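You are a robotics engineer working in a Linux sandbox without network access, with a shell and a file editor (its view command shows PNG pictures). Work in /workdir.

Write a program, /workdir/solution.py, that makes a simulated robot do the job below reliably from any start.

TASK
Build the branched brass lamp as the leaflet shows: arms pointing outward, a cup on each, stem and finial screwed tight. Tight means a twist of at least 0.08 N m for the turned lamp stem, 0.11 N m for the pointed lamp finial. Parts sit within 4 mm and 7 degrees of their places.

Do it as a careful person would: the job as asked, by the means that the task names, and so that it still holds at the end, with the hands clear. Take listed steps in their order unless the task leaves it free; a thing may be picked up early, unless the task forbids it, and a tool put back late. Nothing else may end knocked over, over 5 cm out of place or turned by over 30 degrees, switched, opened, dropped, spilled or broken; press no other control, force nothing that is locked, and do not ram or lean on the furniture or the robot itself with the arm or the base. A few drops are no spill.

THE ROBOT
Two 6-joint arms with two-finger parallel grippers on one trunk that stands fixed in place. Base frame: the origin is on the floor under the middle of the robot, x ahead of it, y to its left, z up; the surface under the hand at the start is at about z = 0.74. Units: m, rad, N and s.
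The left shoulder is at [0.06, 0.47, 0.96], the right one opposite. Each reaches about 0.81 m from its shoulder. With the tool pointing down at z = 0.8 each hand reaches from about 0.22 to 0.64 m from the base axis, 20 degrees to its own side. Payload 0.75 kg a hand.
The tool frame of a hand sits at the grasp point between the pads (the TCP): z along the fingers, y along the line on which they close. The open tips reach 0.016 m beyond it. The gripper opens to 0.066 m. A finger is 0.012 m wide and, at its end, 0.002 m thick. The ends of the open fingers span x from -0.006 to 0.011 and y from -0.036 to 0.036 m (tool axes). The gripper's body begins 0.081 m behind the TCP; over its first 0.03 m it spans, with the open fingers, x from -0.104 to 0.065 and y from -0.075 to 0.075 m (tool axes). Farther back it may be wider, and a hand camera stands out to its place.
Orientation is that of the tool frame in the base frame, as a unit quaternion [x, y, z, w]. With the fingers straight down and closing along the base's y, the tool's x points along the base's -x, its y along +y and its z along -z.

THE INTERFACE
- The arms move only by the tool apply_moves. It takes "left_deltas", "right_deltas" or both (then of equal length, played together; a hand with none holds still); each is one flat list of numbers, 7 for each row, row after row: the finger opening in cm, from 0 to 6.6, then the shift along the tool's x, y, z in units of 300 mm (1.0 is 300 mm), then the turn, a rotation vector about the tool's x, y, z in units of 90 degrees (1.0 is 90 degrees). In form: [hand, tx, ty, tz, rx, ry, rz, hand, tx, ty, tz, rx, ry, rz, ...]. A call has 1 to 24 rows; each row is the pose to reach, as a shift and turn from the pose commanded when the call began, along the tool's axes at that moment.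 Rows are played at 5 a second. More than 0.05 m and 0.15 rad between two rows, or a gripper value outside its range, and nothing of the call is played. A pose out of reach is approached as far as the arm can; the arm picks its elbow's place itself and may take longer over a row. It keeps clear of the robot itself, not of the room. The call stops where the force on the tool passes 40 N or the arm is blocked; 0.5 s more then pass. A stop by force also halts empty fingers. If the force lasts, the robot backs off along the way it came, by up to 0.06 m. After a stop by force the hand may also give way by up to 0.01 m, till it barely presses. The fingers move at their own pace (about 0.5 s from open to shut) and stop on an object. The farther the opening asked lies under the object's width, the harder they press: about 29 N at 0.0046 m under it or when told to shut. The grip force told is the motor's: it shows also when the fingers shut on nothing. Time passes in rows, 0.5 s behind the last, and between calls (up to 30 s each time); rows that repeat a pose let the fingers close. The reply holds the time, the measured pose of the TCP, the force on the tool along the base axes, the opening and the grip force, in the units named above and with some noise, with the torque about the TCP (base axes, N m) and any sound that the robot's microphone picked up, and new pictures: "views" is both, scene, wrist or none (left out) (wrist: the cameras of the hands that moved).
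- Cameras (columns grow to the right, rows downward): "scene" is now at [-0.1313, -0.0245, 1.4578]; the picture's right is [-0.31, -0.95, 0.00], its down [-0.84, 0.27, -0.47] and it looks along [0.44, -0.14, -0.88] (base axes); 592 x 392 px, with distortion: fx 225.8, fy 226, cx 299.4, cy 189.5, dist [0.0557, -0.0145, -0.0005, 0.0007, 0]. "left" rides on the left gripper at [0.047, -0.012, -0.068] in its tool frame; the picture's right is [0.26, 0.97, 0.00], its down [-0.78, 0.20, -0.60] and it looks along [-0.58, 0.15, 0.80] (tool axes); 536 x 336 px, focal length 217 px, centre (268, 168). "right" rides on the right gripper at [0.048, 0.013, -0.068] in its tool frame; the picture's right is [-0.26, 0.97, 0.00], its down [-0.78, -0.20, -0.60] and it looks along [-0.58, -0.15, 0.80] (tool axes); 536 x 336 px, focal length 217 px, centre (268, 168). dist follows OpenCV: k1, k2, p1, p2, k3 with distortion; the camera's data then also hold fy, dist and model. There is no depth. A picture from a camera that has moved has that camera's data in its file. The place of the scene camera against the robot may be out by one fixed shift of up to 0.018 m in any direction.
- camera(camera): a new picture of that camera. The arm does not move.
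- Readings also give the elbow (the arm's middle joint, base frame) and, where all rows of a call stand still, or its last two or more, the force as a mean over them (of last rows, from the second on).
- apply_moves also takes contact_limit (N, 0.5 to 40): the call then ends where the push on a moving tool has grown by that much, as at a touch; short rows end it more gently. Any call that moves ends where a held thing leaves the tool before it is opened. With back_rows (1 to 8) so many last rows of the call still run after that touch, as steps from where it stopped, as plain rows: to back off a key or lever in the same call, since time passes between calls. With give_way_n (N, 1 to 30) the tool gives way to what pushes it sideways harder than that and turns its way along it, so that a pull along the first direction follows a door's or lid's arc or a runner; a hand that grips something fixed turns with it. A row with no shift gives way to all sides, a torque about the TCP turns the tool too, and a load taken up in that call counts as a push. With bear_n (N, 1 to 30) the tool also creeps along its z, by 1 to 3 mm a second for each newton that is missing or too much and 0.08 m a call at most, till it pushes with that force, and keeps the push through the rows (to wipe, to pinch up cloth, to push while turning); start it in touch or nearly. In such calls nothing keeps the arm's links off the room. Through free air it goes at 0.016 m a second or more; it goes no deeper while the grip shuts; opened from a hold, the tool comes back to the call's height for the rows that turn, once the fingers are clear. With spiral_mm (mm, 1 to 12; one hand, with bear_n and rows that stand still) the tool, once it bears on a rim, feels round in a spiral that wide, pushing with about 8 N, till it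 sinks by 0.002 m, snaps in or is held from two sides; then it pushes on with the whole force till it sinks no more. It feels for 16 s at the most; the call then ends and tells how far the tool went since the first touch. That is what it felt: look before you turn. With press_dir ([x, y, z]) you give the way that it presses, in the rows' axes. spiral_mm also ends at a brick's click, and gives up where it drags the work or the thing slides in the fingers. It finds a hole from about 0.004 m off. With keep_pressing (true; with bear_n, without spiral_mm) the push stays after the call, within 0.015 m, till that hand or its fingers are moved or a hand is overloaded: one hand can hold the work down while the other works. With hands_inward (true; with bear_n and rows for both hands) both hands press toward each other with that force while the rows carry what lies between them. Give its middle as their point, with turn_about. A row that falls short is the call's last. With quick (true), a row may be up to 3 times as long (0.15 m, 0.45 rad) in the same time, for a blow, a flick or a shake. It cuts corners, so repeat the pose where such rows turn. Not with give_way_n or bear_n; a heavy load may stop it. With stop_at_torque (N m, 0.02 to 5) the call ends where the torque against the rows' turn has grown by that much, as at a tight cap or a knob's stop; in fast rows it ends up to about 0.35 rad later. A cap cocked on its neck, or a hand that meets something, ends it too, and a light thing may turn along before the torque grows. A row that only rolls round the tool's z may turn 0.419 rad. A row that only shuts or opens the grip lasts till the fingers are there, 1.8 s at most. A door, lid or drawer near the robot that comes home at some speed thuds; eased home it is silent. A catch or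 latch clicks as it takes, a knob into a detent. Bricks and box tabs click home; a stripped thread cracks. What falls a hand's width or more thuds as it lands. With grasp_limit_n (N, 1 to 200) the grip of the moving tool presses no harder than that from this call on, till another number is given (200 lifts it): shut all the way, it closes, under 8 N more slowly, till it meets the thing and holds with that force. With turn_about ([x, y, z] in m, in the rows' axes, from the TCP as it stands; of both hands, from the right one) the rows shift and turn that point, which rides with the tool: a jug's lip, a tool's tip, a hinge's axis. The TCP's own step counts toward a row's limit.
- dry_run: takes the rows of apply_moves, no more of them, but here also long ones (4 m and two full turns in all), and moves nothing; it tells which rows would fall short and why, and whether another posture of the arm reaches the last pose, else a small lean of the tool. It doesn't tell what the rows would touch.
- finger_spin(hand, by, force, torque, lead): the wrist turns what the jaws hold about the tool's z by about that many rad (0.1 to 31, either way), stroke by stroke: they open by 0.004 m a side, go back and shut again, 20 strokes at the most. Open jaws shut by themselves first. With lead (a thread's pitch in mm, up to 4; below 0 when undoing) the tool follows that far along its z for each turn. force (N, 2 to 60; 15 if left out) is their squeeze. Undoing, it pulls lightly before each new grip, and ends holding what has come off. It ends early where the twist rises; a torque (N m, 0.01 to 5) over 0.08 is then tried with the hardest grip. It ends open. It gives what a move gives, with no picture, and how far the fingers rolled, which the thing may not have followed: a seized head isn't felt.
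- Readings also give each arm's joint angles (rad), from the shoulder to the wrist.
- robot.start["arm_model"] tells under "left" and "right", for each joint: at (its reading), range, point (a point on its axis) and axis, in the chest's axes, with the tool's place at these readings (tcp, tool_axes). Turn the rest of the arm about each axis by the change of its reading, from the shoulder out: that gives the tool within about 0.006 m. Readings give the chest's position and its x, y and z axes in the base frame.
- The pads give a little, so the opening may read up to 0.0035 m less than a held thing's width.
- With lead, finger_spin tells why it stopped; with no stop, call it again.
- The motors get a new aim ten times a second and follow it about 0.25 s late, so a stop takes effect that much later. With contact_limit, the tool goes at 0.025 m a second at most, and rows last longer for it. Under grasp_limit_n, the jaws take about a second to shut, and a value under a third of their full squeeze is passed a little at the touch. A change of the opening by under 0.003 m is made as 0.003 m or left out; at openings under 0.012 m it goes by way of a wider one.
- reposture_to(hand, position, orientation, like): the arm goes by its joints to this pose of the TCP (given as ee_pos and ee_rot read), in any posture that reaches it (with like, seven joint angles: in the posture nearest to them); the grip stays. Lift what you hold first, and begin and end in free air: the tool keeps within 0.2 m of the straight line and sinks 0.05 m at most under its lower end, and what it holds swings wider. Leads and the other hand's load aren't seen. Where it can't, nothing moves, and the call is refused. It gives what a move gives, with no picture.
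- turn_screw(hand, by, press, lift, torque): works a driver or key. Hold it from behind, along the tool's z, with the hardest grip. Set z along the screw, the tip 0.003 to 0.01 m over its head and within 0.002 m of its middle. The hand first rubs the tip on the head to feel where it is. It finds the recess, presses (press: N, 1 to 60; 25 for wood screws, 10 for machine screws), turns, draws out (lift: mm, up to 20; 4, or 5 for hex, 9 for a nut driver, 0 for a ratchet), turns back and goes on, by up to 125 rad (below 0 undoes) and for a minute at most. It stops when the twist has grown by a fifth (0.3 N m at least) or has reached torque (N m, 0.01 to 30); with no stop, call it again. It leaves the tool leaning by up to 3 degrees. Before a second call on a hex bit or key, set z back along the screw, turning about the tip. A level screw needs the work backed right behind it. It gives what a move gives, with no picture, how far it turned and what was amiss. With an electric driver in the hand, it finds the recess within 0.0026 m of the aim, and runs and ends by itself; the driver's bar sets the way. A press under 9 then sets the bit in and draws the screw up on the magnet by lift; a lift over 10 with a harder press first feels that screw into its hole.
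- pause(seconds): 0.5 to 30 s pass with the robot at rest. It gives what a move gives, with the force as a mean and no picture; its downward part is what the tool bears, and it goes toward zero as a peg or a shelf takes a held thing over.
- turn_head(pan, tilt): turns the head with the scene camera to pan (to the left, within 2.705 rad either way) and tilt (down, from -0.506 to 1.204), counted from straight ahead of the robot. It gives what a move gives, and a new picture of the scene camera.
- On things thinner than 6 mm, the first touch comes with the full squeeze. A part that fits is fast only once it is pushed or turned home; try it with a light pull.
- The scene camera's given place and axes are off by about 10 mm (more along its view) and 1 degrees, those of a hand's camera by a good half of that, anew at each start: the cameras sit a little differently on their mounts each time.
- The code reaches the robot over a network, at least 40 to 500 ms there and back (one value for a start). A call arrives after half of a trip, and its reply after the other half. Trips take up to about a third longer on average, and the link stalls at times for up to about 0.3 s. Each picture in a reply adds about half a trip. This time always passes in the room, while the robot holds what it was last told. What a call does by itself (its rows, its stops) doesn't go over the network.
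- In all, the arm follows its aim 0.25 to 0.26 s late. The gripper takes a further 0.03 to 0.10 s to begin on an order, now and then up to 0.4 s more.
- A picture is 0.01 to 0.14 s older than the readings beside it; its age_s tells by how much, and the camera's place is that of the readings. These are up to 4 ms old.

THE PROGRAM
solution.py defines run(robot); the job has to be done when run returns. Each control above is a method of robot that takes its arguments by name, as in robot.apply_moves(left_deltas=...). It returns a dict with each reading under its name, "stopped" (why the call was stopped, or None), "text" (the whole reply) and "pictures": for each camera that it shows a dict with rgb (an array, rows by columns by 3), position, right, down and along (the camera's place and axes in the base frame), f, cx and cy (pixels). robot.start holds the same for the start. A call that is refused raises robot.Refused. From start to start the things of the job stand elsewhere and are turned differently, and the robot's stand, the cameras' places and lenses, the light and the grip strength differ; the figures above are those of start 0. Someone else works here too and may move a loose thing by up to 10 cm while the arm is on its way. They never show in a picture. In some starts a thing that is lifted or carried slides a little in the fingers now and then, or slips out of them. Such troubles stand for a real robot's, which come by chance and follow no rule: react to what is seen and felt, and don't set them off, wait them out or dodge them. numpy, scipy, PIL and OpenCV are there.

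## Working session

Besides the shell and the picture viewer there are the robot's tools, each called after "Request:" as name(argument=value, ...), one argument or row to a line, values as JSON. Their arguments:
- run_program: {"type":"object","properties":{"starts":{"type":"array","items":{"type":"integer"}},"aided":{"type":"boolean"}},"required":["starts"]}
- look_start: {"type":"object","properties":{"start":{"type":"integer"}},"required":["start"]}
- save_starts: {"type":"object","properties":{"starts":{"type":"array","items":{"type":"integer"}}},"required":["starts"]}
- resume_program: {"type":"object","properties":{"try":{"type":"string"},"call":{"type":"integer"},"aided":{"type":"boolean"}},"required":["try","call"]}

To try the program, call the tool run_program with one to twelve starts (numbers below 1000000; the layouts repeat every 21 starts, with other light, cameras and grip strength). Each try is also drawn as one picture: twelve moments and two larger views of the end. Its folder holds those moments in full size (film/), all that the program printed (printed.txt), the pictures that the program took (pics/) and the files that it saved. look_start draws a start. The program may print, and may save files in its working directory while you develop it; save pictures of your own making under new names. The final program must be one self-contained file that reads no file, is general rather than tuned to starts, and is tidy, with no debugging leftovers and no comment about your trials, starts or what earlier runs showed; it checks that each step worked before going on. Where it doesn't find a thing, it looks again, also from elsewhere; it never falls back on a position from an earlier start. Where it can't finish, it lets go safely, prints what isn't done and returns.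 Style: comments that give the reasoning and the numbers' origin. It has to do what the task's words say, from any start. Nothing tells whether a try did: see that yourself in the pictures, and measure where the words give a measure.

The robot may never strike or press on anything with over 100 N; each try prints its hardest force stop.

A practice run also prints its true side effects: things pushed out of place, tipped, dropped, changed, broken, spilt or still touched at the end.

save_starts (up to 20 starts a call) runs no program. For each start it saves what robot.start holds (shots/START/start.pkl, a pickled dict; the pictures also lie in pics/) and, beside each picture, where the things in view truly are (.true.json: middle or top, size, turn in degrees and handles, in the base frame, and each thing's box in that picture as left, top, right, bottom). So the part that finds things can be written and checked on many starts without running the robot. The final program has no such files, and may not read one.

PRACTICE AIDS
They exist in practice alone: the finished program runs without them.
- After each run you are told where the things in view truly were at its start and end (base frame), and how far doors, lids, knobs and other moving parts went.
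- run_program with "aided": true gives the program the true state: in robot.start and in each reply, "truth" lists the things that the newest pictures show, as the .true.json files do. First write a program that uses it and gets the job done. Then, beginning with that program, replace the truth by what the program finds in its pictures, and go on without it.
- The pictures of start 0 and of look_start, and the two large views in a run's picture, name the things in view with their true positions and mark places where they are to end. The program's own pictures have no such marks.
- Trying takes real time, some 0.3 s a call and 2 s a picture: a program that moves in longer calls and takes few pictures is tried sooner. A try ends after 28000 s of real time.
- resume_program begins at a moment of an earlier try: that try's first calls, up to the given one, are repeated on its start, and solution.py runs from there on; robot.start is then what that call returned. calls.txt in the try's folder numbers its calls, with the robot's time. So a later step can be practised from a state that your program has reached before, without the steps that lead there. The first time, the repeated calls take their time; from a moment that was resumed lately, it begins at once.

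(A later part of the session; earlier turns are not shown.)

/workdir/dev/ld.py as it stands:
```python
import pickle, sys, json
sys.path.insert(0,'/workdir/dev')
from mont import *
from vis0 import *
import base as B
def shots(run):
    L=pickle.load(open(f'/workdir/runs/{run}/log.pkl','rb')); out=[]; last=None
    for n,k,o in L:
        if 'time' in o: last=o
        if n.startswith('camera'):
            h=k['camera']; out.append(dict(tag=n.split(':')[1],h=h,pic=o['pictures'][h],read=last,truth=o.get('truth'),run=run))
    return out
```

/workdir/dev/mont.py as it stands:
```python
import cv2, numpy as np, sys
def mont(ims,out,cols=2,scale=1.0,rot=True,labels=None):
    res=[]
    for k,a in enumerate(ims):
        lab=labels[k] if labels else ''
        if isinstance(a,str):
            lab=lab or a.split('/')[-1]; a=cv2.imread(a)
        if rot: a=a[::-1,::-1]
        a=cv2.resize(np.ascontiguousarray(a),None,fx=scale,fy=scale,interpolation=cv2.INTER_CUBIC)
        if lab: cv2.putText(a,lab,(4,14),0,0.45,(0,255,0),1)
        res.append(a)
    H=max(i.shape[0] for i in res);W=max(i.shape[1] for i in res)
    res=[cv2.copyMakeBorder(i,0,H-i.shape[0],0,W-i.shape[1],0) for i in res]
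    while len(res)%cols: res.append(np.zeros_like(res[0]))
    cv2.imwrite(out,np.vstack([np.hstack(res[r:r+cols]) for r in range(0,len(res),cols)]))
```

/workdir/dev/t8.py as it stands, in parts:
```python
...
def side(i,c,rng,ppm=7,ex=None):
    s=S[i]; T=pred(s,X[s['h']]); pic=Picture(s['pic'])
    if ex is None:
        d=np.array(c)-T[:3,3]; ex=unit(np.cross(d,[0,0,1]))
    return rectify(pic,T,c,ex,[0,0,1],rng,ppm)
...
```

Request:
run_program(
  starts=[0,1,2],
  aided=true,
)

```text
start 0: the program ran to its end; ended at 144 s after 82 calls; force stops 0; side effects: none; picture: runs/007_start0/film.png
truly, at the start (base frame, m): brass lamp foot middle [0.445, -0.034, 0.783], turned -77.0 degrees; curved lamp arm middle [0.526, 0.252, 0.773], turned 3.0 degrees; small lamp cup middle [0.426, 0.254, 0.76], turned -87.0 degrees; curved lamp arm middle [0.529, 0.197, 0.773], turned 3.0 degrees; small lamp cup middle [0.429, 0.192, 0.76], turned -87.0 degrees; curved lamp arm middle [0.531, 0.142, 0.773], turned 3.0 degrees; small lamp cup middle [0.432, 0.131, 0.76], turned -87.0 degrees; five-spout lamp dish middle [0.441, -0.259, 0.756], turned -94.0 degrees; turned lamp stem middle [0.543, -0.225, 0.795], turned -94.0 degrees; pointed lamp finial middle [0.538, -0.305, 0.772], turned -94.0 degrees; lamp arm tray middle [0.489, 0.195, 0.753], turned -87.0 degrees; lamp stem tray middle [0.483, -0.262, 0.748], turned -94.0 degrees
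truly, at the end (base frame, m): brass lamp foot middle [0.445, -0.034, 0.783], turned -77.0 degrees; curved lamp arm middle [0.526, 0.252, 0.773], turned 3.0 degrees; small lamp cup middle [0.426, 0.254, 0.76], turned -87.0 degrees; curved lamp arm middle [0.529, 0.197, 0.773], turned 3.0 degrees; small lamp cup middle [0.429, 0.192, 0.76], turned -87.0 degrees; curved lamp arm middle [0.531, 0.142, 0.773], turned 3.0 degrees; small lamp cup middle [0.432, 0.131, 0.76], turned -87.0 degrees; five-spout lamp dish middle [0.441, -0.259, 0.756], turned -94.0 degrees; turned lamp stem middle [0.543, -0.225, 0.795], turned -94.0 degrees; pointed lamp finial middle [0.538, -0.305, 0.772], turned -94.0 degrees; lamp stem tray middle [0.483, -0.262, 0.748], turned -94.0 degrees; lamp arm tray middle [0.489, 0.195, 0.753], turned -87.0 degrees

start 1: the program ran to its end; ended at 136 s after 82 calls; force stops 0; side effects: none; picture: runs/007_start1/film.png
truly, at the start (base frame, m): brass lamp foot middle [0.444, -0.23, 0.783], turned -107.0 degrees; curved lamp arm middle [0.537, 0.065, 0.773], turned -5.0 degrees; small lamp cup middle [0.439, 0.081, 0.76], turned -95.0 degrees; curved lamp arm middle [0.532, 0.01, 0.773], turned -5.0 degrees; small lamp cup middle [0.433, 0.019, 0.76], turned -95.0 degrees; curved lamp arm middle [0.527, -0.045, 0.773], turned -5.0 degrees; small lamp cup middle [0.427, -0.042, 0.76], turned -95.0 degrees; five-spout lamp dish middle [0.451, -0.421, 0.756], turned -90.0 degrees; turned lamp stem middle [0.552, -0.381, 0.795], turned -90.0 degrees; pointed lamp finial middle [0.551, -0.461, 0.772], turned -90.0 degrees; lamp arm tray middle [0.493, 0.014, 0.753], turned -95.0 degrees; lamp stem tray middle [0.493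, -0.421, 0.748], turned -90.0 degrees
truly, at the end (base frame, m): brass lamp foot middle [0.444, -0.23, 0.783], turned -107.0 degrees; curved lamp arm middle [0.537, 0.065, 0.773], turned -5.0 degrees; small lamp cup middle [0.439, 0.081, 0.76], turned -95.0 degrees; curved lamp arm middle [0.532, 0.01, 0.773], turned -5.0 degrees; small lamp cup middle [0.433, 0.019, 0.76], turned -95.0 degrees; curved lamp arm middle [0.527, -0.045, 0.773], turned -5.0 degrees; small lamp cup middle [0.427, -0.042, 0.76], turned -95.0 degrees; five-spout lamp dish middle [0.451, -0.421, 0.756], turned -90.0 degrees; turned lamp stem middle [0.552, -0.381, 0.795], turned -90.0 degrees; pointed lamp finial middle [0.551, -0.461, 0.772], turned -90.0 degrees; lamp stem tray middle [0.493, -0.421, 0.748], turned -90.0 degrees; lamp arm tray middle [0.493, 0.014, 0.753], turned -95.0 degrees; rosewood cloth box middle [0.517, 0.615, 0.768], turned -90.0 degrees

start 2: the program ran to its end; ended at 123 s after 82 calls; force stops 0; side effects: none; picture: runs/007_start2/film.png
truly, at the start (base frame, m): brass lamp foot middle [0.501, -0.017, 0.783], turned -114.0 degrees; curved lamp arm middle [0.586, 0.269, 0.773], turned -5.0 degrees; small lamp cup middle [0.487, 0.284, 0.76], turned -95.0 degrees; curved lamp arm middle [0.581, 0.214, 0.773], turned -5.0 degrees; small lamp cup middle [0.482, 0.222, 0.76], turned -95.0 degrees; curved lamp arm middle [0.577, 0.16, 0.773], turned -5.0 degrees; small lamp cup middle [0.477, 0.161, 0.76], turned -95.0 degrees; five-spout lamp dish middle [0.493, -0.259, 0.756], turned -71.0 degrees; turned lamp stem middle [0.575, -0.189, 0.795], turned -71.0 degrees; pointed lamp finial middle [0.6, -0.265, 0.772], turned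 -71.0 degrees; lamp arm tray middle [0.542, 0.217, 0.753], turned -95.0 degrees
truly, at the end (base frame, m): brass lamp foot middle [0.501, -0.017, 0.783], turned -114.0 degrees; curved lamp arm middle [0.586, 0.269, 0.773], turned -5.0 degrees; small lamp cup middle [0.487, 0.284, 0.76], turned -95.0 degrees; curved lamp arm middle [0.581, 0.214, 0.773], turned -5.0 degrees; small lamp cup middle [0.482, 0.222, 0.76], turned -95.0 degrees; curved lamp arm middle [0.577, 0.16, 0.773], turned -5.0 degrees; small lamp cup middle [0.477, 0.161, 0.76], turned -95.0 degrees; five-spout lamp dish middle [0.493, -0.259, 0.756], turned -71.0 degrees; turned lamp stem middle [0.575, -0.189, 0.795], turned -71.0 degrees; pointed lamp finial middle [0.6, -0.265, 0.772], turned -71.0 degrees; lamp stem tray middle [0.532, -0.246, 0.748], turned -71.0 degrees; lamp arm tray middle [0.542, 0.217, 0.753], turned -95.0 degrees
```

```bash
cd /workdir/dev; python3 - <<'E'
import numpy as np
np.set_printoptions(precision=1,suppress=True,linewidth=170)
for s in (0,1,2):
    D=np.load(f'/workdir/runs/007_start{s}/D.npy')
    for hi in (0,1):
        out=[]
        for j in range(6):
            t=''
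            for c in range(3):
                A=D[hi*36+c*12:hi*36+c*12+12]; lag=(A[:,8+j]-A[:,20+j])*1e3; mv=(A[:,20+j]-A[:,14+j])*1e3
                P=lag[mv>6]; M=lag[mv<-6]
                f=lambda v: '%5.1f~%3.1f'%(v.mean(),v.std()) if len(v) else '    -    '
                t+=' | +'+f(P)+' -'+f(M)
            print(s,'RL'[hi],j,t)
E
```

```text
0 R 0  | +  3.8~1.0 - -2.1~2.7 | +  3.6~1.9 - -1.9~1.0 | +  3.7~1.8 - -0.7~1.0
0 R 1  | +  5.0~4.5 --26.3~3.5 | +  1.3~2.8 --26.5~2.6 | +  6.4~1.3 --18.0~1.0
0 R 2  | +  9.8~3.2 -  0.9~8.0 | +  9.7~2.2 - -4.8~7.1 | + 10.7~2.2 - -9.5~2.7
0 R 3  | +  2.7~2.0 - -6.8~1.7 | + -7.9~2.3 --16.2~1.5 | + -9.6~2.1 --17.6~1.6
0 R 4  | + -2.2~4.9 - -8.1~3.9 | + -0.8~4.3 - -8.2~4.9 | +  2.5~4.3 - -4.7~3.1
0 R 5  | +  4.9~1.8 - -2.7~2.3 | +  6.7~0.9 -  1.2~2.2 | + 12.6~2.4 -  5.1~2.2
0 L 0  | +  2.6~0.5 - -2.1~1.3 | +  1.6~2.3 - -0.6~1.4 | +  1.7~2.8 - -2.2~1.1
0 L 1  | + -2.5~3.3 --31.8~0.2 | +  1.9~0.4 --28.3~1.6 | +  6.6~0.3 --18.1~1.3
0 L 2  | + 18.8~3.6 -  5.7~6.2 | + 15.8~1.9 -  0.3~2.3 | + 10.0~1.3 - -6.2~3.0
0 L 3  | +  4.0~0.3 - -0.9~2.5 | + -4.5~2.8 --10.5~1.1 | + -5.8~2.2 --13.8~1.1
0 L 4  | + -5.5~4.5 --12.2~3.3 | + -6.3~2.6 - -9.0~1.7 | + -1.9~2.0 - -7.6~2.7
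0 L 5  | +  4.6~2.4 -  0.1~2.2 | +  9.7~2.7 - -1.1~1.8 | + 10.8~1.7 -  3.8~1.0
1 R 0  | +  2.6~1.8 - -1.9~1.0 | +  3.8~0.7 - -1.9~0.7 | +  3.1~1.8 - -3.1~0.8
1 R 1  | + -2.1~3.9 --31.9~1.8 | +  1.3~0.6 --29.0~2.2 | +  6.4~1.6 --15.4~3.0
1 R 2  | + 10.0~5.5 -  4.8~7.6 | + 11.5~1.7 -  0.5~6.2 | +  7.6~3.5 - -7.2~1.1
1 R 3  | + 10.1~2.5 -  3.3~1.8 | + -0.6~1.8 - -7.2~1.7 | + -0.5~1.8 - -7.5~2.5
1 R 4  | + -6.0~4.4 - -5.6~3.0 | + -0.8~3.4 --10.8~3.6 | +  2.9~4.0 - -5.0~4.2
1 R 5  | +  0.9~2.3 - -3.5~2.6 | +  4.0~1.2 - -3.6~2.5 | +  3.4~2.2 -  0.7~1.3
1 L 0  | +  1.0~1.2 - -2.5~1.1 | +  4.8~1.1 -  2.1~2.4 | +  4.3~2.2 - -0.1~2.2
1 L 1  | +  8.8~1.5 --21.1~3.6 | +  4.6~0.6 --23.0~1.5 | +  9.6~2.4 --13.8~0.6
1 L 2  | +  5.1~5.4 - -5.5~4.1 | + 13.2~4.3 - -6.7~6.1 | +  7.1~3.1 --10.7~1.5
1 L 3  | +  3.7~2.1 - -2.9~3.0 | + -8.9~2.4 --14.9~1.8 | + -9.2~2.8 --15.8~3.5
1 L 4  | +  0.2~4.9 - -5.0~3.1 | + -1.6~2.6 - -3.0~3.3 | +  3.0~2.6 - -1.8~3.1
1 L 5  | +  4.6~1.4 - -4.7~1.5 | +  7.0~1.1 -  2.9~0.6 | + 13.2~5.1 -  6.8~3.3
2 R 0  | +  3.5~0.6 - -1.5~1.3 | +  1.2~2.3 - -2.6~1.8 | +  1.6~2.6 - -2.7~2.2
2 R 1  | + -9.9~3.9 --38.1~4.7 | + -6.3~2.1 --38.6~2.7 | + -0.4~1.4 --23.6~2.6
2 R 2  | + -4.0~7.7 --12.3~9.6 | +  6.1~1.4 -  0.7~8.2 | +  7.9~0.9 - -9.8~3.2
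2 R 3  | + 16.8~1.5 -  9.8~1.0 | + 16.8~1.3 -  7.8~2.6 | + 18.0~2.7 - 12.8~2.2
2 R 4  | + -2.0~2.4 - -2.5~4.5 | + -3.3~5.8 --11.3~5.4 | + -0.7~3.3 - -7.1~3.6
2 R 5  | +  3.0~1.3 - -4.0~2.7 | + -0.5~2.0 - -3.0~2.2 | + -6.7~4.3 - -8.3~1.7
2 L 0  | +  3.1~1.4 - -3.2~1.0 | +  2.6~1.9 -  0.3~1.2 | +  5.6~2.5 - -0.1~1.7
2 L 1  | + -0.0~2.8 --25.7~0.8 | +  5.8~3.6 --29.1~4.5 | +  9.1~2.5 --17.6~0.8
2 L 2  | + 19.4~8.6 -  4.0~5.7 | + 11.0~4.3 -  1.7~7.6 | +  7.9~3.7 - -7.3~1.9
2 L 3  | +  4.3~2.4 - -0.8~1.5 | + -3.5~1.9 --10.9~3.0 | + -7.2~1.9 --11.0~2.3
2 L 4  | + -2.7~5.0 --15.0~4.0 | +  2.1~2.1 - -7.6~4.5 | +  3.7~1.1 - -3.6~4.0
2 L 5  | +  5.4~2.8 - -1.3~3.7 | +  4.3~1.7 - -0.6~3.2 | + 10.7~2.7 -  3.0~3.6
```

```bash
cd /workdir/dev; cat > p1_geom.py <<'E'
import cv2
import numpy as np
from scipy.spatial.transform import Rotation

# ----------------------------------------------------------------------------
# Poses: 4 x 4 matrices, in metres and radians
# ----------------------------------------------------------------------------

MM = 0.001
DEG = np.pi / 180
UP = np.array([0.0, 0.0, 1.0])
FINGERS_DOWN = np.diag([-1.0, 1.0, -1.0])


def turn(vector):
    return Rotation.from_rotvec(vector).as_matrix()


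def turn_y(angle):
    c, s = np.cos(angle), np.sin(angle)
    return np.array([[c, 0, s], [0, 1, 0], [-s, 0, c]])


def turn_z(angle):
    c, s = np.cos(angle), np.sin(angle)
    return np.array([[c, -s, 0], [s, c, 0], [0, 0, 1]])


def turn_of(matrix):
    return Rotation.from_matrix(matrix).as_rotvec()


def pose(place=(0, 0, 0), axes=np.eye(3)):
    T = np.eye(4)
    T[:3, :3], T[:3, 3] = axes, place
    return T


def inverse(T):
    return pose(-T[:3, :3].T @ T[:3, 3], T[:3, :3].T)


def carry(T, points):
    return np.asarray(points) @ T[:3, :3].T + T[:3, 3]


def twist(six):
    return pose(six[:3], turn(six[3:]))


def untwist(T):
    return np.r_[T[:3, 3], turn_of(T[:3, :3])]


def unit(v):
    return v / np.maximum(np.linalg.norm(v, axis=-1, keepdims=True), 1e-12)


def wrap(angle, period=2 * np.pi):
    return (angle + period / 2) % period - period / 2


def bearing(v):
    return np.arctan2(v[1], v[0])


def heading(angle):
    return np.array([np.cos(angle), np.sin(angle), 0.0])


def raised(T, height):
    return pose(UP * height) @ T


def upright(place, yaw):
    return pose(place, turn_z(yaw))


def hand_pose(place, yaw, lean=0.0, toward=None):
    """The fingers point down, the camera looks along yaw, and the tips swing by lean to `toward`."""
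    swing = turn(np.cross(heading(yaw if toward is None else toward), UP) * lean)
    return pose(place, swing @ turn_z(yaw) @ FINGERS_DOWN)


# ----------------------------------------------------------------------------
# Kinematics: the link lengths and joint ranges are those of the robot's arm model
# ----------------------------------------------------------------------------

SHOULDER = {"left": np.array([0.06, 0.47, 0.96]), "right": np.array([0.06, -0.47, 0.96])}
SENSE = {"left": -1.0, "right": 1.0}  # the left arm counts its three rolls the other way
UPPER_ARM = np.array([0.05955, 0.0, 0.3])
FOREARM = 0.3
WRIST_TO_TCP = 0.1997
JOINT_LOW = np.array([-3.054, -1.815, 0.035, -3.054, -1.832, -3.054])
JOINT_HIGH = np.array([3.054, 1.221, 3.106, 3.054, 2.199, 3.054])


def forward(side, q):
    s = SENSE[side]
    upper = turn_z(s * q[0]) @ turn_y(q[1])
    fore = upper @ turn_y(q[2])
    tool = fore @ turn_z(s * q[3]) @ turn_y(q[4]) @ turn_z(s * q[5])
    return pose(SHOULDER[side] + upper @ UPPER_ARM + fore[:, 2] * FOREARM + tool[:, 2] * WRIST_TO_TCP, tool)


def backward(side, T):
    """The joint angles for a pose, with the elbow up; None beyond the arm's length."""
    s = SENSE[side]
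    wrist = T[:3, 3] - T[:3, 2] * WRIST_TO_TCP - SHOULDER[side]
    upper, crook = np.linalg.norm(UPPER_ARM), np.arctan2(UPPER_ARM[0], UPPER_ARM[2])
    cosine = (wrist @ wrist - upper**2 - FOREARM**2) / (2 * upper * FOREARM)
    if abs(cosine) > 1:
        return None
    bend = np.arccos(cosine)
    pitch = (np.arctan2(np.hypot(*wrist[:2]), wrist[2])
             - np.arctan2(FOREARM * np.sin(bend), upper + FOREARM * cosine))
    W = (turn_z(bearing(wrist)) @ turn_y(pitch + bend)).T @ T[:3, :3]
    return np.array([s * bearing(wrist), pitch - crook, bend + crook, s * np.arctan2(W[1, 2], W[0, 2]),
                     np.arccos(np.clip(W[2, 2], -1, 1)), s * np.arctan2(W[2, 1], -W[2, 0])])


def jacobian(side, q):
    """How the tool moves along and about its own axes for each joint."""
    back = inverse(forward(side, q))
    return np.array([untwist(back @ forward(side, q + 1e-6 * e)) / 1e-6 for e in np.eye(6)]).T


def read_joints(reply, side):
    """The joint readings come rounded to 1 mrad; the pose reading, rounded to 0.1 mm, refines them."""
    q = np.delete(reply[side + "_joint angles"], 2)
    told = pose(reply[side + "_ee_pos"], Rotation.from_quat(reply[side + "_ee_rot"]).as_matrix())
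    weight = np.repeat([1 / 1e-4, 1 / 7e-4], 3)
    A = np.vstack([jacobian(side, q) * weight[:, None], np.eye(6) / 4e-4])
    b = np.r_[untwist(inverse(forward(side, q)) @ told) * weight, np.zeros(6)]
    return q + np.linalg.lstsq(A, b, rcond=None)[0]

E
cat > p2_arm.py <<'E'

# ----------------------------------------------------------------------------
# Moving the arms
# ----------------------------------------------------------------------------

class Trouble(Exception):
    """A step did not go as planned; the text says what was seen or felt."""


class Link:
    """Passes calls to the robot and keeps the newest readings."""

    def __init__(self, robot):
        self.robot, self.reply = robot, robot.start

    def call(self, name, **arguments):
        try:
            reply = getattr(self.robot, name)(**arguments)
        except self.robot.Refused as refusal:
            raise Trouble(f"{name} was refused: {refusal}")
        if "left_ee_pos" in reply:
            self.reply = reply
        return reply


OPEN = 66 * MM

# A moving joint trails its command by its friction over its stiffness (rad, measured on both arms).
# Commands lead by that much, or a lift would first swing sideways until the shoulder breaks loose.
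TRAIL = np.array([2.2, 14.0, 7.5, 3.5, 3.0, 3.0]) * 1e-3


class Arm:
    """One arm. Poses are true ones: the motors' readings plus the offsets that the cameras found."""

    def __init__(self, link, side):
        self.link, self.side = link, side
        self.offset = np.zeros(6)
        self.command = self.reading  # the robot doesn't tell its command, so it is tracked here
        self.opening = OPEN
        self.squeeze = 200.0

    @property
    def reading(self):
        return read_joints(self.link.reply, self.side)

    @property
    def pose(self):
        return forward(self.side, self.reading + self.offset)

    @property
    def width(self):
        return self.link.reply[self.side + "_gripper_width"]

    def joints_for(self, T):
        q = backward(self.side, T)
        if q is None or (q - self.offset < JOINT_LOW + 0.03).any() or (q - self.offset > JOINT_HIGH - 0.03).any():
            raise Trouble(f"the {self.side} hand can't reach {np.round(T[:3, 3], 3)}")
        return q - self.offset

    def reaches(self, *poses, bend=0.45):
        """Whether all poses are reached with a bent elbow and wrist; stretched, the arm is hard to steer."""
        try:
            return all(q[2] > bend + 0.2 and q[4] > 0.3 and abs(q[3]) < 1.9 for q in map(self.joints_for, poses))
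        except Trouble:
            return False

    def line(self, start, end, step):
        """Joint angles along a straight line; the wrist rolls the way round that its range allows."""
        qa, qb = backward(self.side, start), self.joints_for(end) + self.offset
        roll = SENSE[self.side] * (qb[5] - qa[5])
        roll *= abs(roll) > 1.5
        shift = end[:3, 3] - start[:3, 3]
        swing = turn_of(start[:3, :3].T @ end[:3, :3] @ turn_z(-roll))
        n = int(max(np.linalg.norm(shift) / step, (np.linalg.norm(swing) + abs(roll)) / min(0.11, 8 * step))) + 1
        return [self.joints_for(pose(start[:3, 3] + shift * f, start[:3, :3] @ turn(swing * f) @ turn_z(roll * f)))
                for f in np.arange(1, n + 1) / n]

    def apply(self, rows, **options):
        deltas = [float(x) for row in rows for x in (self.opening * 100, *row[:3] / 0.3, *row[3:] / (np.pi / 2))]
        return self.link.call("apply_moves", **{self.side + "_deltas": deltas}, **options)

    def follow(self, path, **options):
        """Plays a path of joint angles, and learns from where the arm ends where its command must lie."""
        start = before = self.reading
        slack, way, commands = np.zeros(6), np.zeros(6), []
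        for q in path:
            # A joint is pushed only once its path has gone 2 mrad that way.
            slack = np.clip(slack + q - before, -0.002, 0.002)
            way = np.where(abs(slack) > 0.0019, np.sign(slack), way)
            commands.append(q + way * TRAIL)
            before = q
        for first in range(0, len(commands), 24):
            back = inverse(forward(self.side, self.command))
            part = commands[first:first + 24]
            reply = self.apply([untwist(back @ forward(self.side, q)) for q in part], **options)
            if reply["stopped"]:
                self.command = self.reading
                return reply["stopped"]
            self.command = part[-1]
        now = self.reading
        lead = self.command - now
        moved = (way != 0) & (abs(now - start) + np.ptp(path, axis=0) > 0.008)
        self.command = self.command - 0.8 * (lead - np.where(moved, way * TRAIL, np.clip(lead, -TRAIL, TRAIL)))
        return None

    def move(self, *poses, step=28 * MM):
        """Goes through the poses in straight lines, by `step` a row."""
        path, at = [], self.pose
        for T in poses:
            path += self.line(at, T, step)
            at = T
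        stopped = self.follow(path)
        if stopped:
            raise Trouble(f"the {self.side} arm was stopped: {stopped}")

    def settle(self, goal, rise=15 * MM, within=0.8 * MM, tries=4):
        """Comes to rest at the goal. Small corrections drown in stick and slip, so each try
        backs off by `rise` and runs in again, with every joint coming from the same side."""
        q = self.joints_for(goal)
        away = self.joints_for(raised(goal, rise)) - q
        away[[0, 3, 5]] = 0.008, 0.012, 0.012
        for _ in range(tries):
            start = forward(self.side, q + away + self.offset)
            stopped = self.follow(self.line(self.pose, start, 15 * MM) + [q + away * f for f in (1, .7, .45, .25, .1, 0, 0)])
            if stopped:
                raise Trouble(f"the {self.side} arm was stopped: {stopped}")
            miss = self.pose[:3, 3] - goal[:3, 3]
            if np.hypot(*miss[:2]) < within and abs(miss[2]) < 2.5 * within:
                break
        return miss

    def grip(self, opening, squeeze=200.0):
        self.opening = opening
        options = {} if squeeze == self.squeeze else {"grasp_limit_n": squeeze}
        self.squeeze = squeeze
        self.apply([np.zeros(6)] * 2, **options)
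        return self.width

    def work(self, name, **arguments):
        """A call in which the robot steers the hand itself, after which the command lies where the hand is."""
        reply = self.link.call(name, hand=self.side, **arguments)
        self.command = self.reading
        return reply

    def bear(self, force, rows=(np.zeros(6),) * 5, **options):
        reply = self.apply(rows, bear_n=force, **options)
        self.command = self.reading
        return reply

E
cat > x1.py <<'E'
import pickle, os
np.set_printoptions(precision=4,suppress=True,linewidth=160)
OFF={'left':np.radians([-2.4289,-0.3318,0.5746,5.9653,0.4693,1.2498]),'right':np.radians([0.3418,0.0053,0.4477,-0.3377,-1.1006,3.0234])}
class LogLink(Link):
    def __init__(s,robot): super().__init__(robot); s.log=[('start',{},robot.start)]; s.tag=''
    def call(s,name,**k):
        o=super().call(name,**k); s.log.append((name+':'+s.tag,k,o)); return o
CAM={'left':np.array([0.047,-0.012,-0.068]),'right':np.array([0.048,0.013,-0.068])}
ALONG={'left':np.array([-0.58,0.15,0.80]),'right':np.array([-0.58,-0.15,0.80])}
def tool(p,yaw=0,lean=0,toward=None): return hand_pose(p,yaw*DEG,lean*DEG,None if toward is None else toward*DEG)
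def view(a,target,dist,yaw,lean):
    T=tool([0,0,0],yaw,lean); T[:3,3]=np.array(target)-T[:3,:3]@(CAM[a.side]+unit(ALONG[a.side])*dist); return T
def setup(robot):
    global link,L,R
    link=LogLink(robot); L=Arm(link,'left'); R=Arm(link,'right')
    for a in (L,R):
        a.offset=OFF[a.side]; a.opening=0 if robot.start[a.side+'_grasp_force']>5 else min(OPEN,a.width)
WATCH=[]
def show(a,tag,T=None):
    P=a.pose; o=link.reply; h=a.side
    e='' if T is None else f"err {np.round((P-T)[:3,3]*1e3,1)} deg {np.round(turn_of(P[:3,:3]@T[:3,:3].T)/DEG,1)}"
    print(f"{len(link.log)-1} {tag} {h[0]} t{o['time']:.0f}",np.round(P[:3,3]*1e3,1),e,'F',o[h+'_ft_force'],'Tz',o[h+'_wrist_torque'][2],'w',o[h+'_gripper_width'],o['stopped'] or '')
    ex=[l for l in o['text'].split('\n') if not l.startswith(('left','right','time','chest','head'))]
    if ex: print('    |',' | '.join(ex))
def shot(a,tag,*watch):
    link.tag=tag; o=link.call('camera',camera=a if isinstance(a,str) else a.side); link.tag=''
    out=[]
    for t in o.get('truth',[]):
        if any(w in t['name'] for w in watch): print('      truth',t['name'].split()[-1],t['centre'],t['yaw'],t['tilt'],t['foot_top_z']); out.append(t)
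    return out
def run(robot):
    setup(robot)
    try: main(robot)
    except Trouble as e: print('TROUBLE',e)
    finally: pickle.dump(link.log,open('log.pkl','wb'))
E
cat > e6.py <<'E'
def main(robot):
    # resumed from 006 call 31: stem held above foot
    L.move(tool([0.30,0.25,1.0],-60),view(L,[0.335,-0.007,0.85],0.17,-75,35)); show(L,'observe'); shot(L,'side','foot','turned')
    T=tool([0.335,-0.007,0.827+0.039+0.006],60)
    R.settle(T); show(R,'over',T); shot(L,'side','foot','turned'); shot(R,'own')
    R.bear(8,spiral_mm=4); show(R,'spiral',T); shot(L,'side','foot','turned'); shot(R,'own')
    for i in range(2):
        R.work('finger_spin',by=12,force=15,torque=0.15,lead=1.5); show(R,'spin',T); shot(L,'side','foot','turned')
E
cat > mk.sh <<'E'
cd /workdir; cat dev/p1_geom.py dev/p2_arm.py dev/x1.py dev/$1 > solution.py; python3 -c "import ast;ast.parse(open('solution.py').read())"
E
sh mk.sh e6.py; tail -3 ../runs/006_start0/calls.txt | cut -c1-200
```

```text
29 42.2 s camera
30 45.0 s apply_moves
31 45.4 s camera
```

Request:
resume_program(
  try="006_start0",
  call=30,
  aided=true,
)

```text
start 0: the program ran to its end; ended at 200 s after 15 calls; force stops 0; side effects: lamp stem is still touched; picture: runs/008_start0/film.png
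truly, at the start (base frame, m): brass lamp foot middle [0.445, -0.034, 0.783], turned -77.0 degrees; curved lamp arm middle [0.526, 0.252, 0.773], turned 3.0 degrees; small lamp cup middle [0.426, 0.254, 0.76], turned -87.0 degrees; curved lamp arm middle [0.529, 0.197, 0.773], turned 3.0 degrees; small lamp cup middle [0.429, 0.192, 0.76], turned -87.0 degrees; curved lamp arm middle [0.531, 0.142, 0.773], turned 3.0 degrees; small lamp cup middle [0.432, 0.131, 0.76], turned -87.0 degrees; five-spout lamp dish middle [0.441, -0.259, 0.756], turned -94.0 degrees; turned lamp stem middle [0.543, -0.225, 0.795], turned -94.0 degrees; pointed lamp finial middle [0.538, -0.305, 0.772], turned -94.0 degrees; lamp arm tray middle [0.489, 0.195, 0.753], turned -87.0 degrees; lamp stem tray middle [0.483, -0.262, 0.748], turned -94.0 degrees
truly, at the end (base frame, m): brass lamp foot middle [0.34, -0.022, 0.783], turned -99.0 degrees; curved lamp arm middle [0.526, 0.252, 0.773], turned 3.0 degrees; small lamp cup middle [0.426, 0.254, 0.76], turned -87.0 degrees; curved lamp arm middle [0.529, 0.197, 0.773], turned 3.0 degrees; small lamp cup middle [0.429, 0.192, 0.76], turned -87.0 degrees; curved lamp arm middle [0.531, 0.142, 0.773], turned 3.0 degrees; small lamp cup middle [0.432, 0.131, 0.76], turned -87.0 degrees; five-spout lamp dish middle [0.433, -0.264, 0.756], turned -93.0 degrees; turned lamp stem middle [0.34, -0.022, 0.867], turned -35.0 degrees; pointed lamp finial middle [0.531, -0.309, 0.772], turned -93.0 degrees; lamp arm tray middle [0.489, 0.195, 0.753], turned -87.0 degrees; lamp stem tray middle [0.475, -0.266, 0.748], turned -93.0 degrees; branched lamp leaflet middle [0.733, -0.008, 0.873], turned -88.0 degrees
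1 observe l t50 [305.2  70.4 876.7]  F [-1.4, 5.8, 4.2] Tz -0.12 w 0.0659 
      truth foot [0.335, -0.007, 0.783] -84.0 0 [0.74, 0.827]
      truth stem [0.334, -0.005, 0.922] -63.0 2 [0.871, 0.972]
6 over r t61 [335.1  -7.5 869.6] err [ 0.1 -0.5 -2.4] deg [-0.2  0.2  0.1] F [0.3, -0.3, 0.0] Tz -0.03 w 0.024 
      truth foot [0.335, -0.007, 0.783] -84.0 0 [0.74, 0.827]
      truth stem [0.335, -0.007, 0.877] -63.0 2 [0.827, 0.928]
9 spiral r t80 [335.3  -8.  861.2] err [  0.3  -1.  -10.8] deg [-0.  -0.5 -1.1] F [8.3, 8.4, 6.4] Tz 0.01 w 0.024 
    | the right tool went since the first touch: [0.0004, -0.0002, -0.0013]
      truth foot [0.335, -0.008, 0.783] -85.0 0 [0.74, 0.827]
      truth stem [0.335, -0.008, 0.87] -65.0 0 [0.82, 0.92]
12 spin r t144 [337.9 -15.1 851. ] err [  2.9  -8.1 -21. ] deg [  -0.4   -0.1 -149.5] F [1.3, 3.5, 0.2] Tz 0.05 w 0.0384 
    | fingers rolled: 6.65 | strokes: 9
      truth foot [0.338, -0.014, 0.783] -91.0 0 [0.74, 0.827]
      truth stem [0.338, -0.014, 0.869] -86.0 0 [0.819, 0.919]
14 spin r t199 [340.5 -21.6 839.2] err [  5.5 -14.6 -32.8] deg [  -0.5   -0.5 -167. ] F [3.3, 5.6, 6.4] Tz 0.01 w 0.0214 the arm has no room for the strokes
    | fingers rolled: 5.306 | strokes: 6 | stopped: the arm has no room for the strokes
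      truth foot [0.34, -0.022, 0.783] -99.0 0 [0.74, 0.827]
      truth stem [0.34, -0.022, 0.867] -35.0 0 [0.817, 0.917]
```

```bash
cd /workdir/dev; cat > sh.py <<'E'
from ld import *
# usage: sh.py run cols scale [idx...]  ; crop=x0,y0,x1,y1 in upright picture
run,cols,scale=sys.argv[1],int(sys.argv[2]),float(sys.argv[3]); S=shots(run)
crop=[a for a in sys.argv[4:] if ',' in a]; idx=[int(a) for a in sys.argv[4:] if ',' not in a] or range(len(S))
ims=[S[i]['pic']['rgb'][...,::-1] for i in idx]; ims=[a if S[i]['h']=='scene' else a[::-1,::-1] for a,i in zip(ims,idx)]
if crop: x0,y0,x1,y1=map(int,crop[0].split(',')); ims=[a[y0:y1,x0:x1] for a in ims]
mont(ims,'/workdir/view/a.png',cols,scale,rot=False,labels=[f"{i} {S[i]['tag']}" for i in idx]); print([(i,s['h'][0],s['tag']) for i,s in enumerate(S)])
E
python3 sh.py 008_start0 4 1.5 0 1 2 3 4 5 6 140,30,400,330
```

```text
[(0, 'l', 'side'), (1, 'l', 'side'), (2, 'r', 'own'), (3, 'l', 'side'), (4, 'r', 'own'), (5, 'l', 'side'), (6, 'l', 'side')]
```

View /workdir/view/a.png

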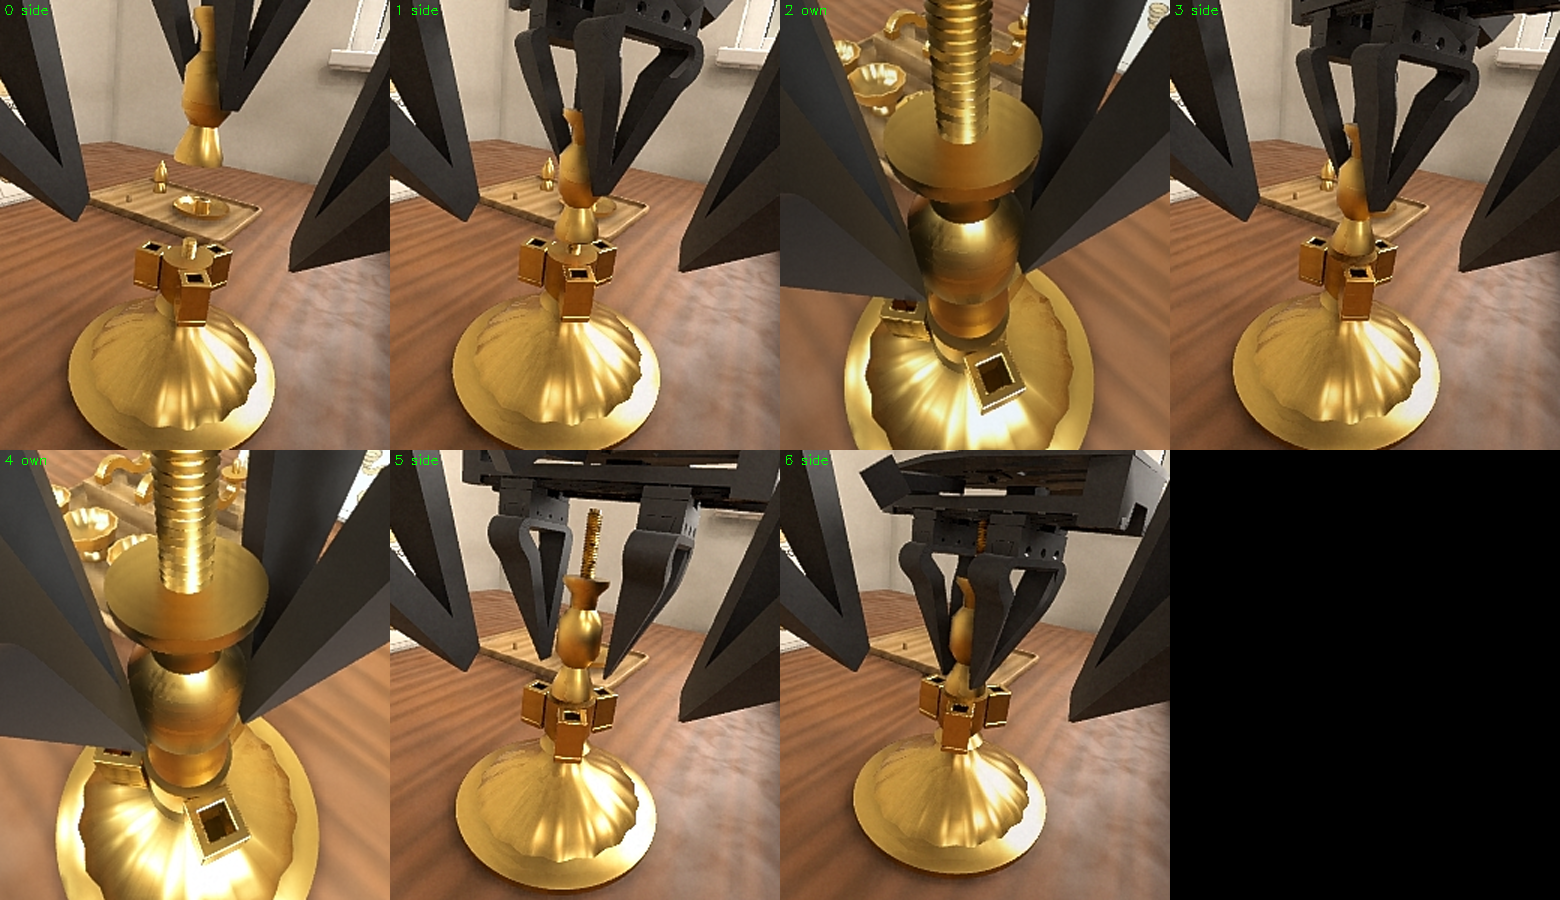

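```bash
cd /workdir/dev; cat ../runs/008_start0/calls.txt | tail -16; cat > e7.py <<'E'
def roll(a,by,rate,**k):
    n=int(abs(by)/rate)+1; out=None
    for i in range(0,n,24):
        m=min(24,n-i)
        rows=[np.r_[0,0,0,0,0,by/n*(j+1)] for j in range(m)]
        out=a.apply(rows,**k)
        if out['stopped']: break
    a.command=a.reading; return out
def main(robot):
    show(R,'start'); print(R.reading)
    for stroke in range(4):
        R.grip(0.036); q=R.reading[5]; roll(R,-2.7-q,0.4); show(R,'back'); shot(L,'side','foot','turned')
        R.grip(0); show(R,'shut')
        for part in range(3):
            q0=R.reading[5]
            o=roll(R,1.8,0.2,bear_n=4,stop_at_torque=0.15); show(R,'turn %.3f'%(R.reading[5]-q0)); shot(L,'side','foot','turned')
            if o['stopped']: break
        if o['stopped']: break
    R.grip(0.036); shot(L,'side','foot','turned')
E
sh mk.sh e7.py
```

```text
30 45.0 s apply_moves
31 49.6 s apply_moves
32 50.0 s camera
33 52.8 s apply_moves
34 55.5 s apply_moves
35 58.2 s apply_moves
36 61.0 s apply_moves
37 61.3 s camera
38 61.9 s camera
39 80.2 s apply_moves
40 80.6 s camera
41 81.2 s camera
42 144.2 s finger_spin
43 144.6 s camera
44 199.2 s finger_spin
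45 199.5 s camera
```

Request:
resume_program(
  try="008_start0",
  call=39,
  aided=true,
)

```text
start 0: the program ran to its end; ended at 115 s after 28 calls; force stops 0; side effects: none; picture: runs/009_start0/film.png
truly, at the start (base frame, m): brass lamp foot middle [0.445, -0.034, 0.783], turned -77.0 degrees; curved lamp arm middle [0.526, 0.252, 0.773], turned 3.0 degrees; small lamp cup middle [0.426, 0.254, 0.76], turned -87.0 degrees; curved lamp arm middle [0.529, 0.197, 0.773], turned 3.0 degrees; small lamp cup middle [0.429, 0.192, 0.76], turned -87.0 degrees; curved lamp arm middle [0.531, 0.142, 0.773], turned 3.0 degrees; small lamp cup middle [0.432, 0.131, 0.76], turned -87.0 degrees; five-spout lamp dish middle [0.441, -0.259, 0.756], turned -94.0 degrees; turned lamp stem middle [0.543, -0.225, 0.795], turned -94.0 degrees; pointed lamp finial middle [0.538, -0.305, 0.772], turned -94.0 degrees; lamp arm tray middle [0.489, 0.195, 0.753], turned -87.0 degrees; lamp stem tray middle [0.483, -0.262, 0.748], turned -94.0 degrees
truly, at the end (base frame, m): brass lamp foot middle [0.335, 0.006, 0.783], turned -98.0 degrees; curved lamp arm middle [0.526, 0.252, 0.773], turned 3.0 degrees; small lamp cup middle [0.426, 0.254, 0.76], turned -87.0 degrees; curved lamp arm middle [0.529, 0.197, 0.773], turned 3.0 degrees; small lamp cup middle [0.429, 0.192, 0.76], turned -87.0 degrees; small lamp cup middle [0.432, 0.131, 0.76], turned -87.0 degrees; five-spout lamp dish middle [0.433, -0.264, 0.756], turned -93.0 degrees; turned lamp stem middle [0.335, 0.006, 0.87], turned -130.0 degrees; pointed lamp finial middle [0.531, -0.309, 0.772], turned -93.0 degrees; lamp arm tray middle [0.489, 0.195, 0.753], turned -87.0 degrees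; lamp stem tray middle [0.475, -0.266, 0.748], turned -93.0 degrees; branched lamp leaflet middle [0.733, -0.008, 0.873], turned -88.0 degrees
.0 0 [0.74, 0.827]
      truth stem [0.335, -0.008, 0.87] -65.0 0 [0.82, 0.92]
4 shut r t85 [334.4  -9.8 857.7]  F [2.8, -3.6, 1.6] Tz 0.03 w 0.024 
5 turn 1.798 r t88 [334.4  -8.2 856.7]  F [2.7, -5.7, 5.5] Tz 0.02 w 0.024 
      truth foot [0.335, -0.009, 0.784] -85.0 0 [0.74, 0.827]
      truth stem [0.335, -0.009, 0.869] -169.0 0 [0.819, 0.919]
7 turn 1.263 r t91 [335.7  -7.8 856.4]  F [3.5, -0.6, 5.2] Tz 0.15 w 0.024 
      truth foot [0.335, -0.009, 0.783] -85.0 0 [0.74, 0.827]
      truth stem [0.335, -0.009, 0.869] 119.0 0 [0.819, 0.919]
9 turn 0.000 r t92 [335.7  -7.8 856.4]  F [3.5, -1.8, 6.6] Tz 0.16 w 0.024 
      truth foot [0.335, -0.009, 0.783] -85.0 0 [0.74, 0.827]
      truth stem [0.335, -0.009, 0.869] 119.0 0 [0.819, 0.919]
12 back r t96 [330.3  -5.5 853.4]  F [3.6, -0.4, 4.1] Tz 0.14 w 0.0365 
      truth foot [0.335, -0.009, 0.783] -85.0 0 [0.74, 0.827]
      truth stem [0.335, -0.009, 0.869] 119.0 0 [0.819, 0.919]
14 shut r t98 [335.7  -8.7 852.5]  F [5.2, 3.7, 8.2] Tz 0.12 w 0.024 
15 turn 0.000 r t99 [335.7  -8.7 852.5]  F [4.4, 1.0, 8.3] Tz 0.12 w 0.024 
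      truth foot [0.336, -0.009, 0.783] -86.0 0 [0.74, 0.827]
      truth stem [0.336, -0.009, 0.869] 118.0 0 [0.819, 0.919]
17 turn 0.000 r t100 [335.7  -8.7 852.5]  F [5.9, 1.0, 8.1] Tz 0.09 w 0.024 
      truth foot [0.336, -0.009, 0.783] -86.0 0 [0.74, 0.827]
      truth stem [0.336, -0.009, 0.869] 118.0 0 [0.819, 0.919]
19 turn 0.000 r t102 [335.7  -8.7 852.5]  F [4.2, 1.1, 8.1] Tz 0.13 w 0.024 
      truth foot [0.336, -0.009, 0.783] -86.0 0 [0.74, 0.827]
      truth stem [0.336, -0.009, 0.869] 118.0 0 [0.819, 0.919]
22 back r t108 [318.8  -6.2 847.5]  F [-7.3, -10.0, 9.7] Tz -0.21 w 0.0371 
      truth foot [0.336, -0.008, 0.785] -86.0 2 [0.739, 0.831]
      truth stem [0.338, -0.006, 0.871] -87.0 2 [0.821, 0.922]
24 shut r t110 [312.4  -0.5 846.3]  F [-1.6, -0.1, 2.3] Tz -0.07 w 0.0118 
25 turn 0.381 r t112 [312.7   2.3 845.8]  F [0.6, 2.9, -3.5] Tz -0.01 w 0.0118 stopped in row 3 (right hand): the torque grew by the amount asked; the commanded pose is now the measured one
    | the right wrist leant on something, up to 13 N | stopped in row 3 (right hand): the torque grew by the amount asked; the commanded pose is now the measured one
      truth foot [0.335, 0.006, 0.784] -98.0 0 [0.74, 0.828]
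      truth stem [0.336, 0.006, 0.87] -130.0 0 [0.82, 0.92]
      truth foot [0.335, 0.006, 0.783] -98.0 0 [0.74, 0.827]
      truth stem [0.335, 0.006, 0.87] -130.0 0 [0.82, 0.92]
```

```bash
cd /workdir/dev; head -4 ../runs/009_start0/printed.txt; python3 - <<'E'
from ld import *
L=pickle.load(open('/workdir/runs/009_start0/log.pkl','rb'))
for i,(n,k,o) in enumerate(L):
    if 'time' in o: print(i,o['right_joint angles'],np.round(k.get('right_deltas',[0]*7)[-1]*np.pi/2,2),[l for l in o['text'].split('\n') if 'allow' in l or not l.startswith(('left','right','time','chest','head'))])
E
```

```text
0 start r t80 [335.3  -8.8 862.6]  F [3.9, -0.8, 11.6] Tz -0.04 w 0.024 
    | the right tool went since the first touch: [0.0004, -0.0012, -0.0004]
[ 1.0311  0.7354  1.0981 -0.0067  1.3065 -0.0346]
2 back r t83 [329.7  -6.6 858.7]  F [2.8, -1.2, 3.1] Tz 0.03 w 0.0365 
0 [1.031, 0.735, 0.0, 1.098, -0.007, 1.307, -0.035] 0.0 ["right joints allow a turn about the tool's z of: [2.967, 0.0]", 'the right tool went since the first touch: [0.0004, -0.0012, -0.0004]']
1 [1.042, 0.738, 0.0, 1.107, -0.005, 1.299, -0.035] 0.0 ["right joints allow a turn about the tool's z of: [2.967, 0.0]"]
2 [1.042, 0.738, 0.0, 1.107, -0.005, 1.299, -0.035] -2.67 ["right joints allow a turn about the tool's z of: [2.967, 0.0]"]
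4 [1.031, 0.74, 0.0, 1.107, -0.005, 1.299, -0.035] 0.0 ["right joints allow a turn about the tool's z of: [2.967, 0.0]"]
5 [1.033, 0.74, 0.0, 1.108, -0.005, 1.288, 1.763] 1.8 ["right joints allow a turn about the tool's z of: [1.222, -1.047]"]
7 [1.033, 0.742, 0.0, 1.107, -0.01, 1.285, 3.026] 1.8 ["right joints allow a turn about the tool's z of: [0.0, 0.0]"]
9 [1.033, 0.742, 0.0, 1.107, -0.01, 1.285, 3.026] 1.8 ["right joints allow a turn about the tool's z of: [0.0, 0.0]"]
11 [1.04, 0.747, 0.0, 1.107, -0.002, 1.285, 3.026] 0.0 ["right joints allow a turn about the tool's z of: [0.0, 0.0]"]
12 [1.04, 0.747, 0.0, 1.107, -0.002, 1.285, 3.026] -5.73 ["right joints allow a turn about the tool's z of: [0.0, -6.109]"]
14 [1.03, 0.747, 0.0, 1.11, -0.003, 1.281, 3.026] 0.0 ["right joints allow a turn about the tool's z of: [0.0, -6.109]"]
15 [1.03, 0.747, 0.0, 1.11, -0.003, 1.281, 3.026] 1.8 ["right joints allow a turn about the tool's z of: [0.0, -6.109]"]
17 [1.03, 0.747, 0.0, 1.11, -0.003, 1.281, 3.026] 1.8 ["right joints allow a turn about the tool's z of: [0.0, -6.109]"]
19 [1.03, 0.747, 0.0, 1.11, -0.003, 1.281, 3.026] 1.8 ["right joints allow a turn about the tool's z of: [0.0, -6.109]"]
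21 [1.037, 0.749, 0.0, 1.112, 0.005, 1.281, 3.026] 0.0 ["right joints allow a turn about the tool's z of: [0.0, -6.109]"]
22 [1.058, 0.752, 0.0, 1.119, 0.003, 1.297, -2.623] -5.73 ["right joints allow a turn about the tool's z of: [5.585, -0.349]"]
24 [1.07, 0.754, 0.0, 1.121, 0.012, 1.285, -2.655] 0.0 ["right joints allow a turn about the tool's z of: [5.585, -0.349]"]
25 [1.072, 0.754, 0.0, 1.121, 0.014, 1.271, -2.274] 1.8 ["right joints allow a turn about the tool's z of: [5.236, -0.698]", 'the right wrist leant on something, up to 13 N', 'stopped in row 3 (right hand): the torque grew by the amount asked; the commanded pose is now the measured one']
27 [1.072, 0.754, 0.0, 1.121, 0.014, 1.276, -2.281] 0.0 ["right joints allow a turn about the tool's z of: [5.236, -0.698]", 'the right wrist leant on something, up to 4 N']
```

```bash
cd /workdir/dev; cat > e7.py <<'E'
def roll(a,by,rate,pitch=0,**k):
    n=int(abs(by)/rate)+1
    rows=[np.r_[0,0,pitch*by/n*(j+1)/2/np.pi,0,0,by/n*(j+1)] for j in range(n)]
    out=a.apply(rows,**k)
    if out['stopped']: a.command=a.reading
    else:
        q=a.command.copy(); q[5]+=by*SENSE[a.side]; q2=backward(a.side,forward(a.side,q)@pose(rows[-1][:3])); q2[5]=q[5]; a.command=q2
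    return out
def main(robot):
    L.move(tool([0.30,0.30,1.0],-30))
    R.grip(0.04); show(R,'open')
    T=tool([0.335,-0.008,0.82+0.040],0); q=R.joints_for(T); T=T@pose(axes=turn_z(-2.8-q[5]))
    R.move(raised(T,0.01)); R.settle(T,rise=0.012); show(R,'settled',T); shot(R,'own','foot','turned')
    for stroke in range(5):
        R.grip(0); show(R,'shut')
        for part in range(2):
            q0=R.reading[5]
            o=roll(R,2.8,0.2,0.0015,stop_at_torque=0.15); show(R,'turn %.3f lag %.1f'%(R.reading[5]-q0,(R.command-R.reading)[5]*1e3)); shot(R,'own','foot','turned')
            if o['stopped']: break
        if o['stopped']: break
        R.grip(0.036); roll(R,-5.6,0.4); show(R,'back')
    R.grip(0.036); shot(R,'own','foot','turned')
E
sh mk.sh e7.py
```

```text
(no output)
```

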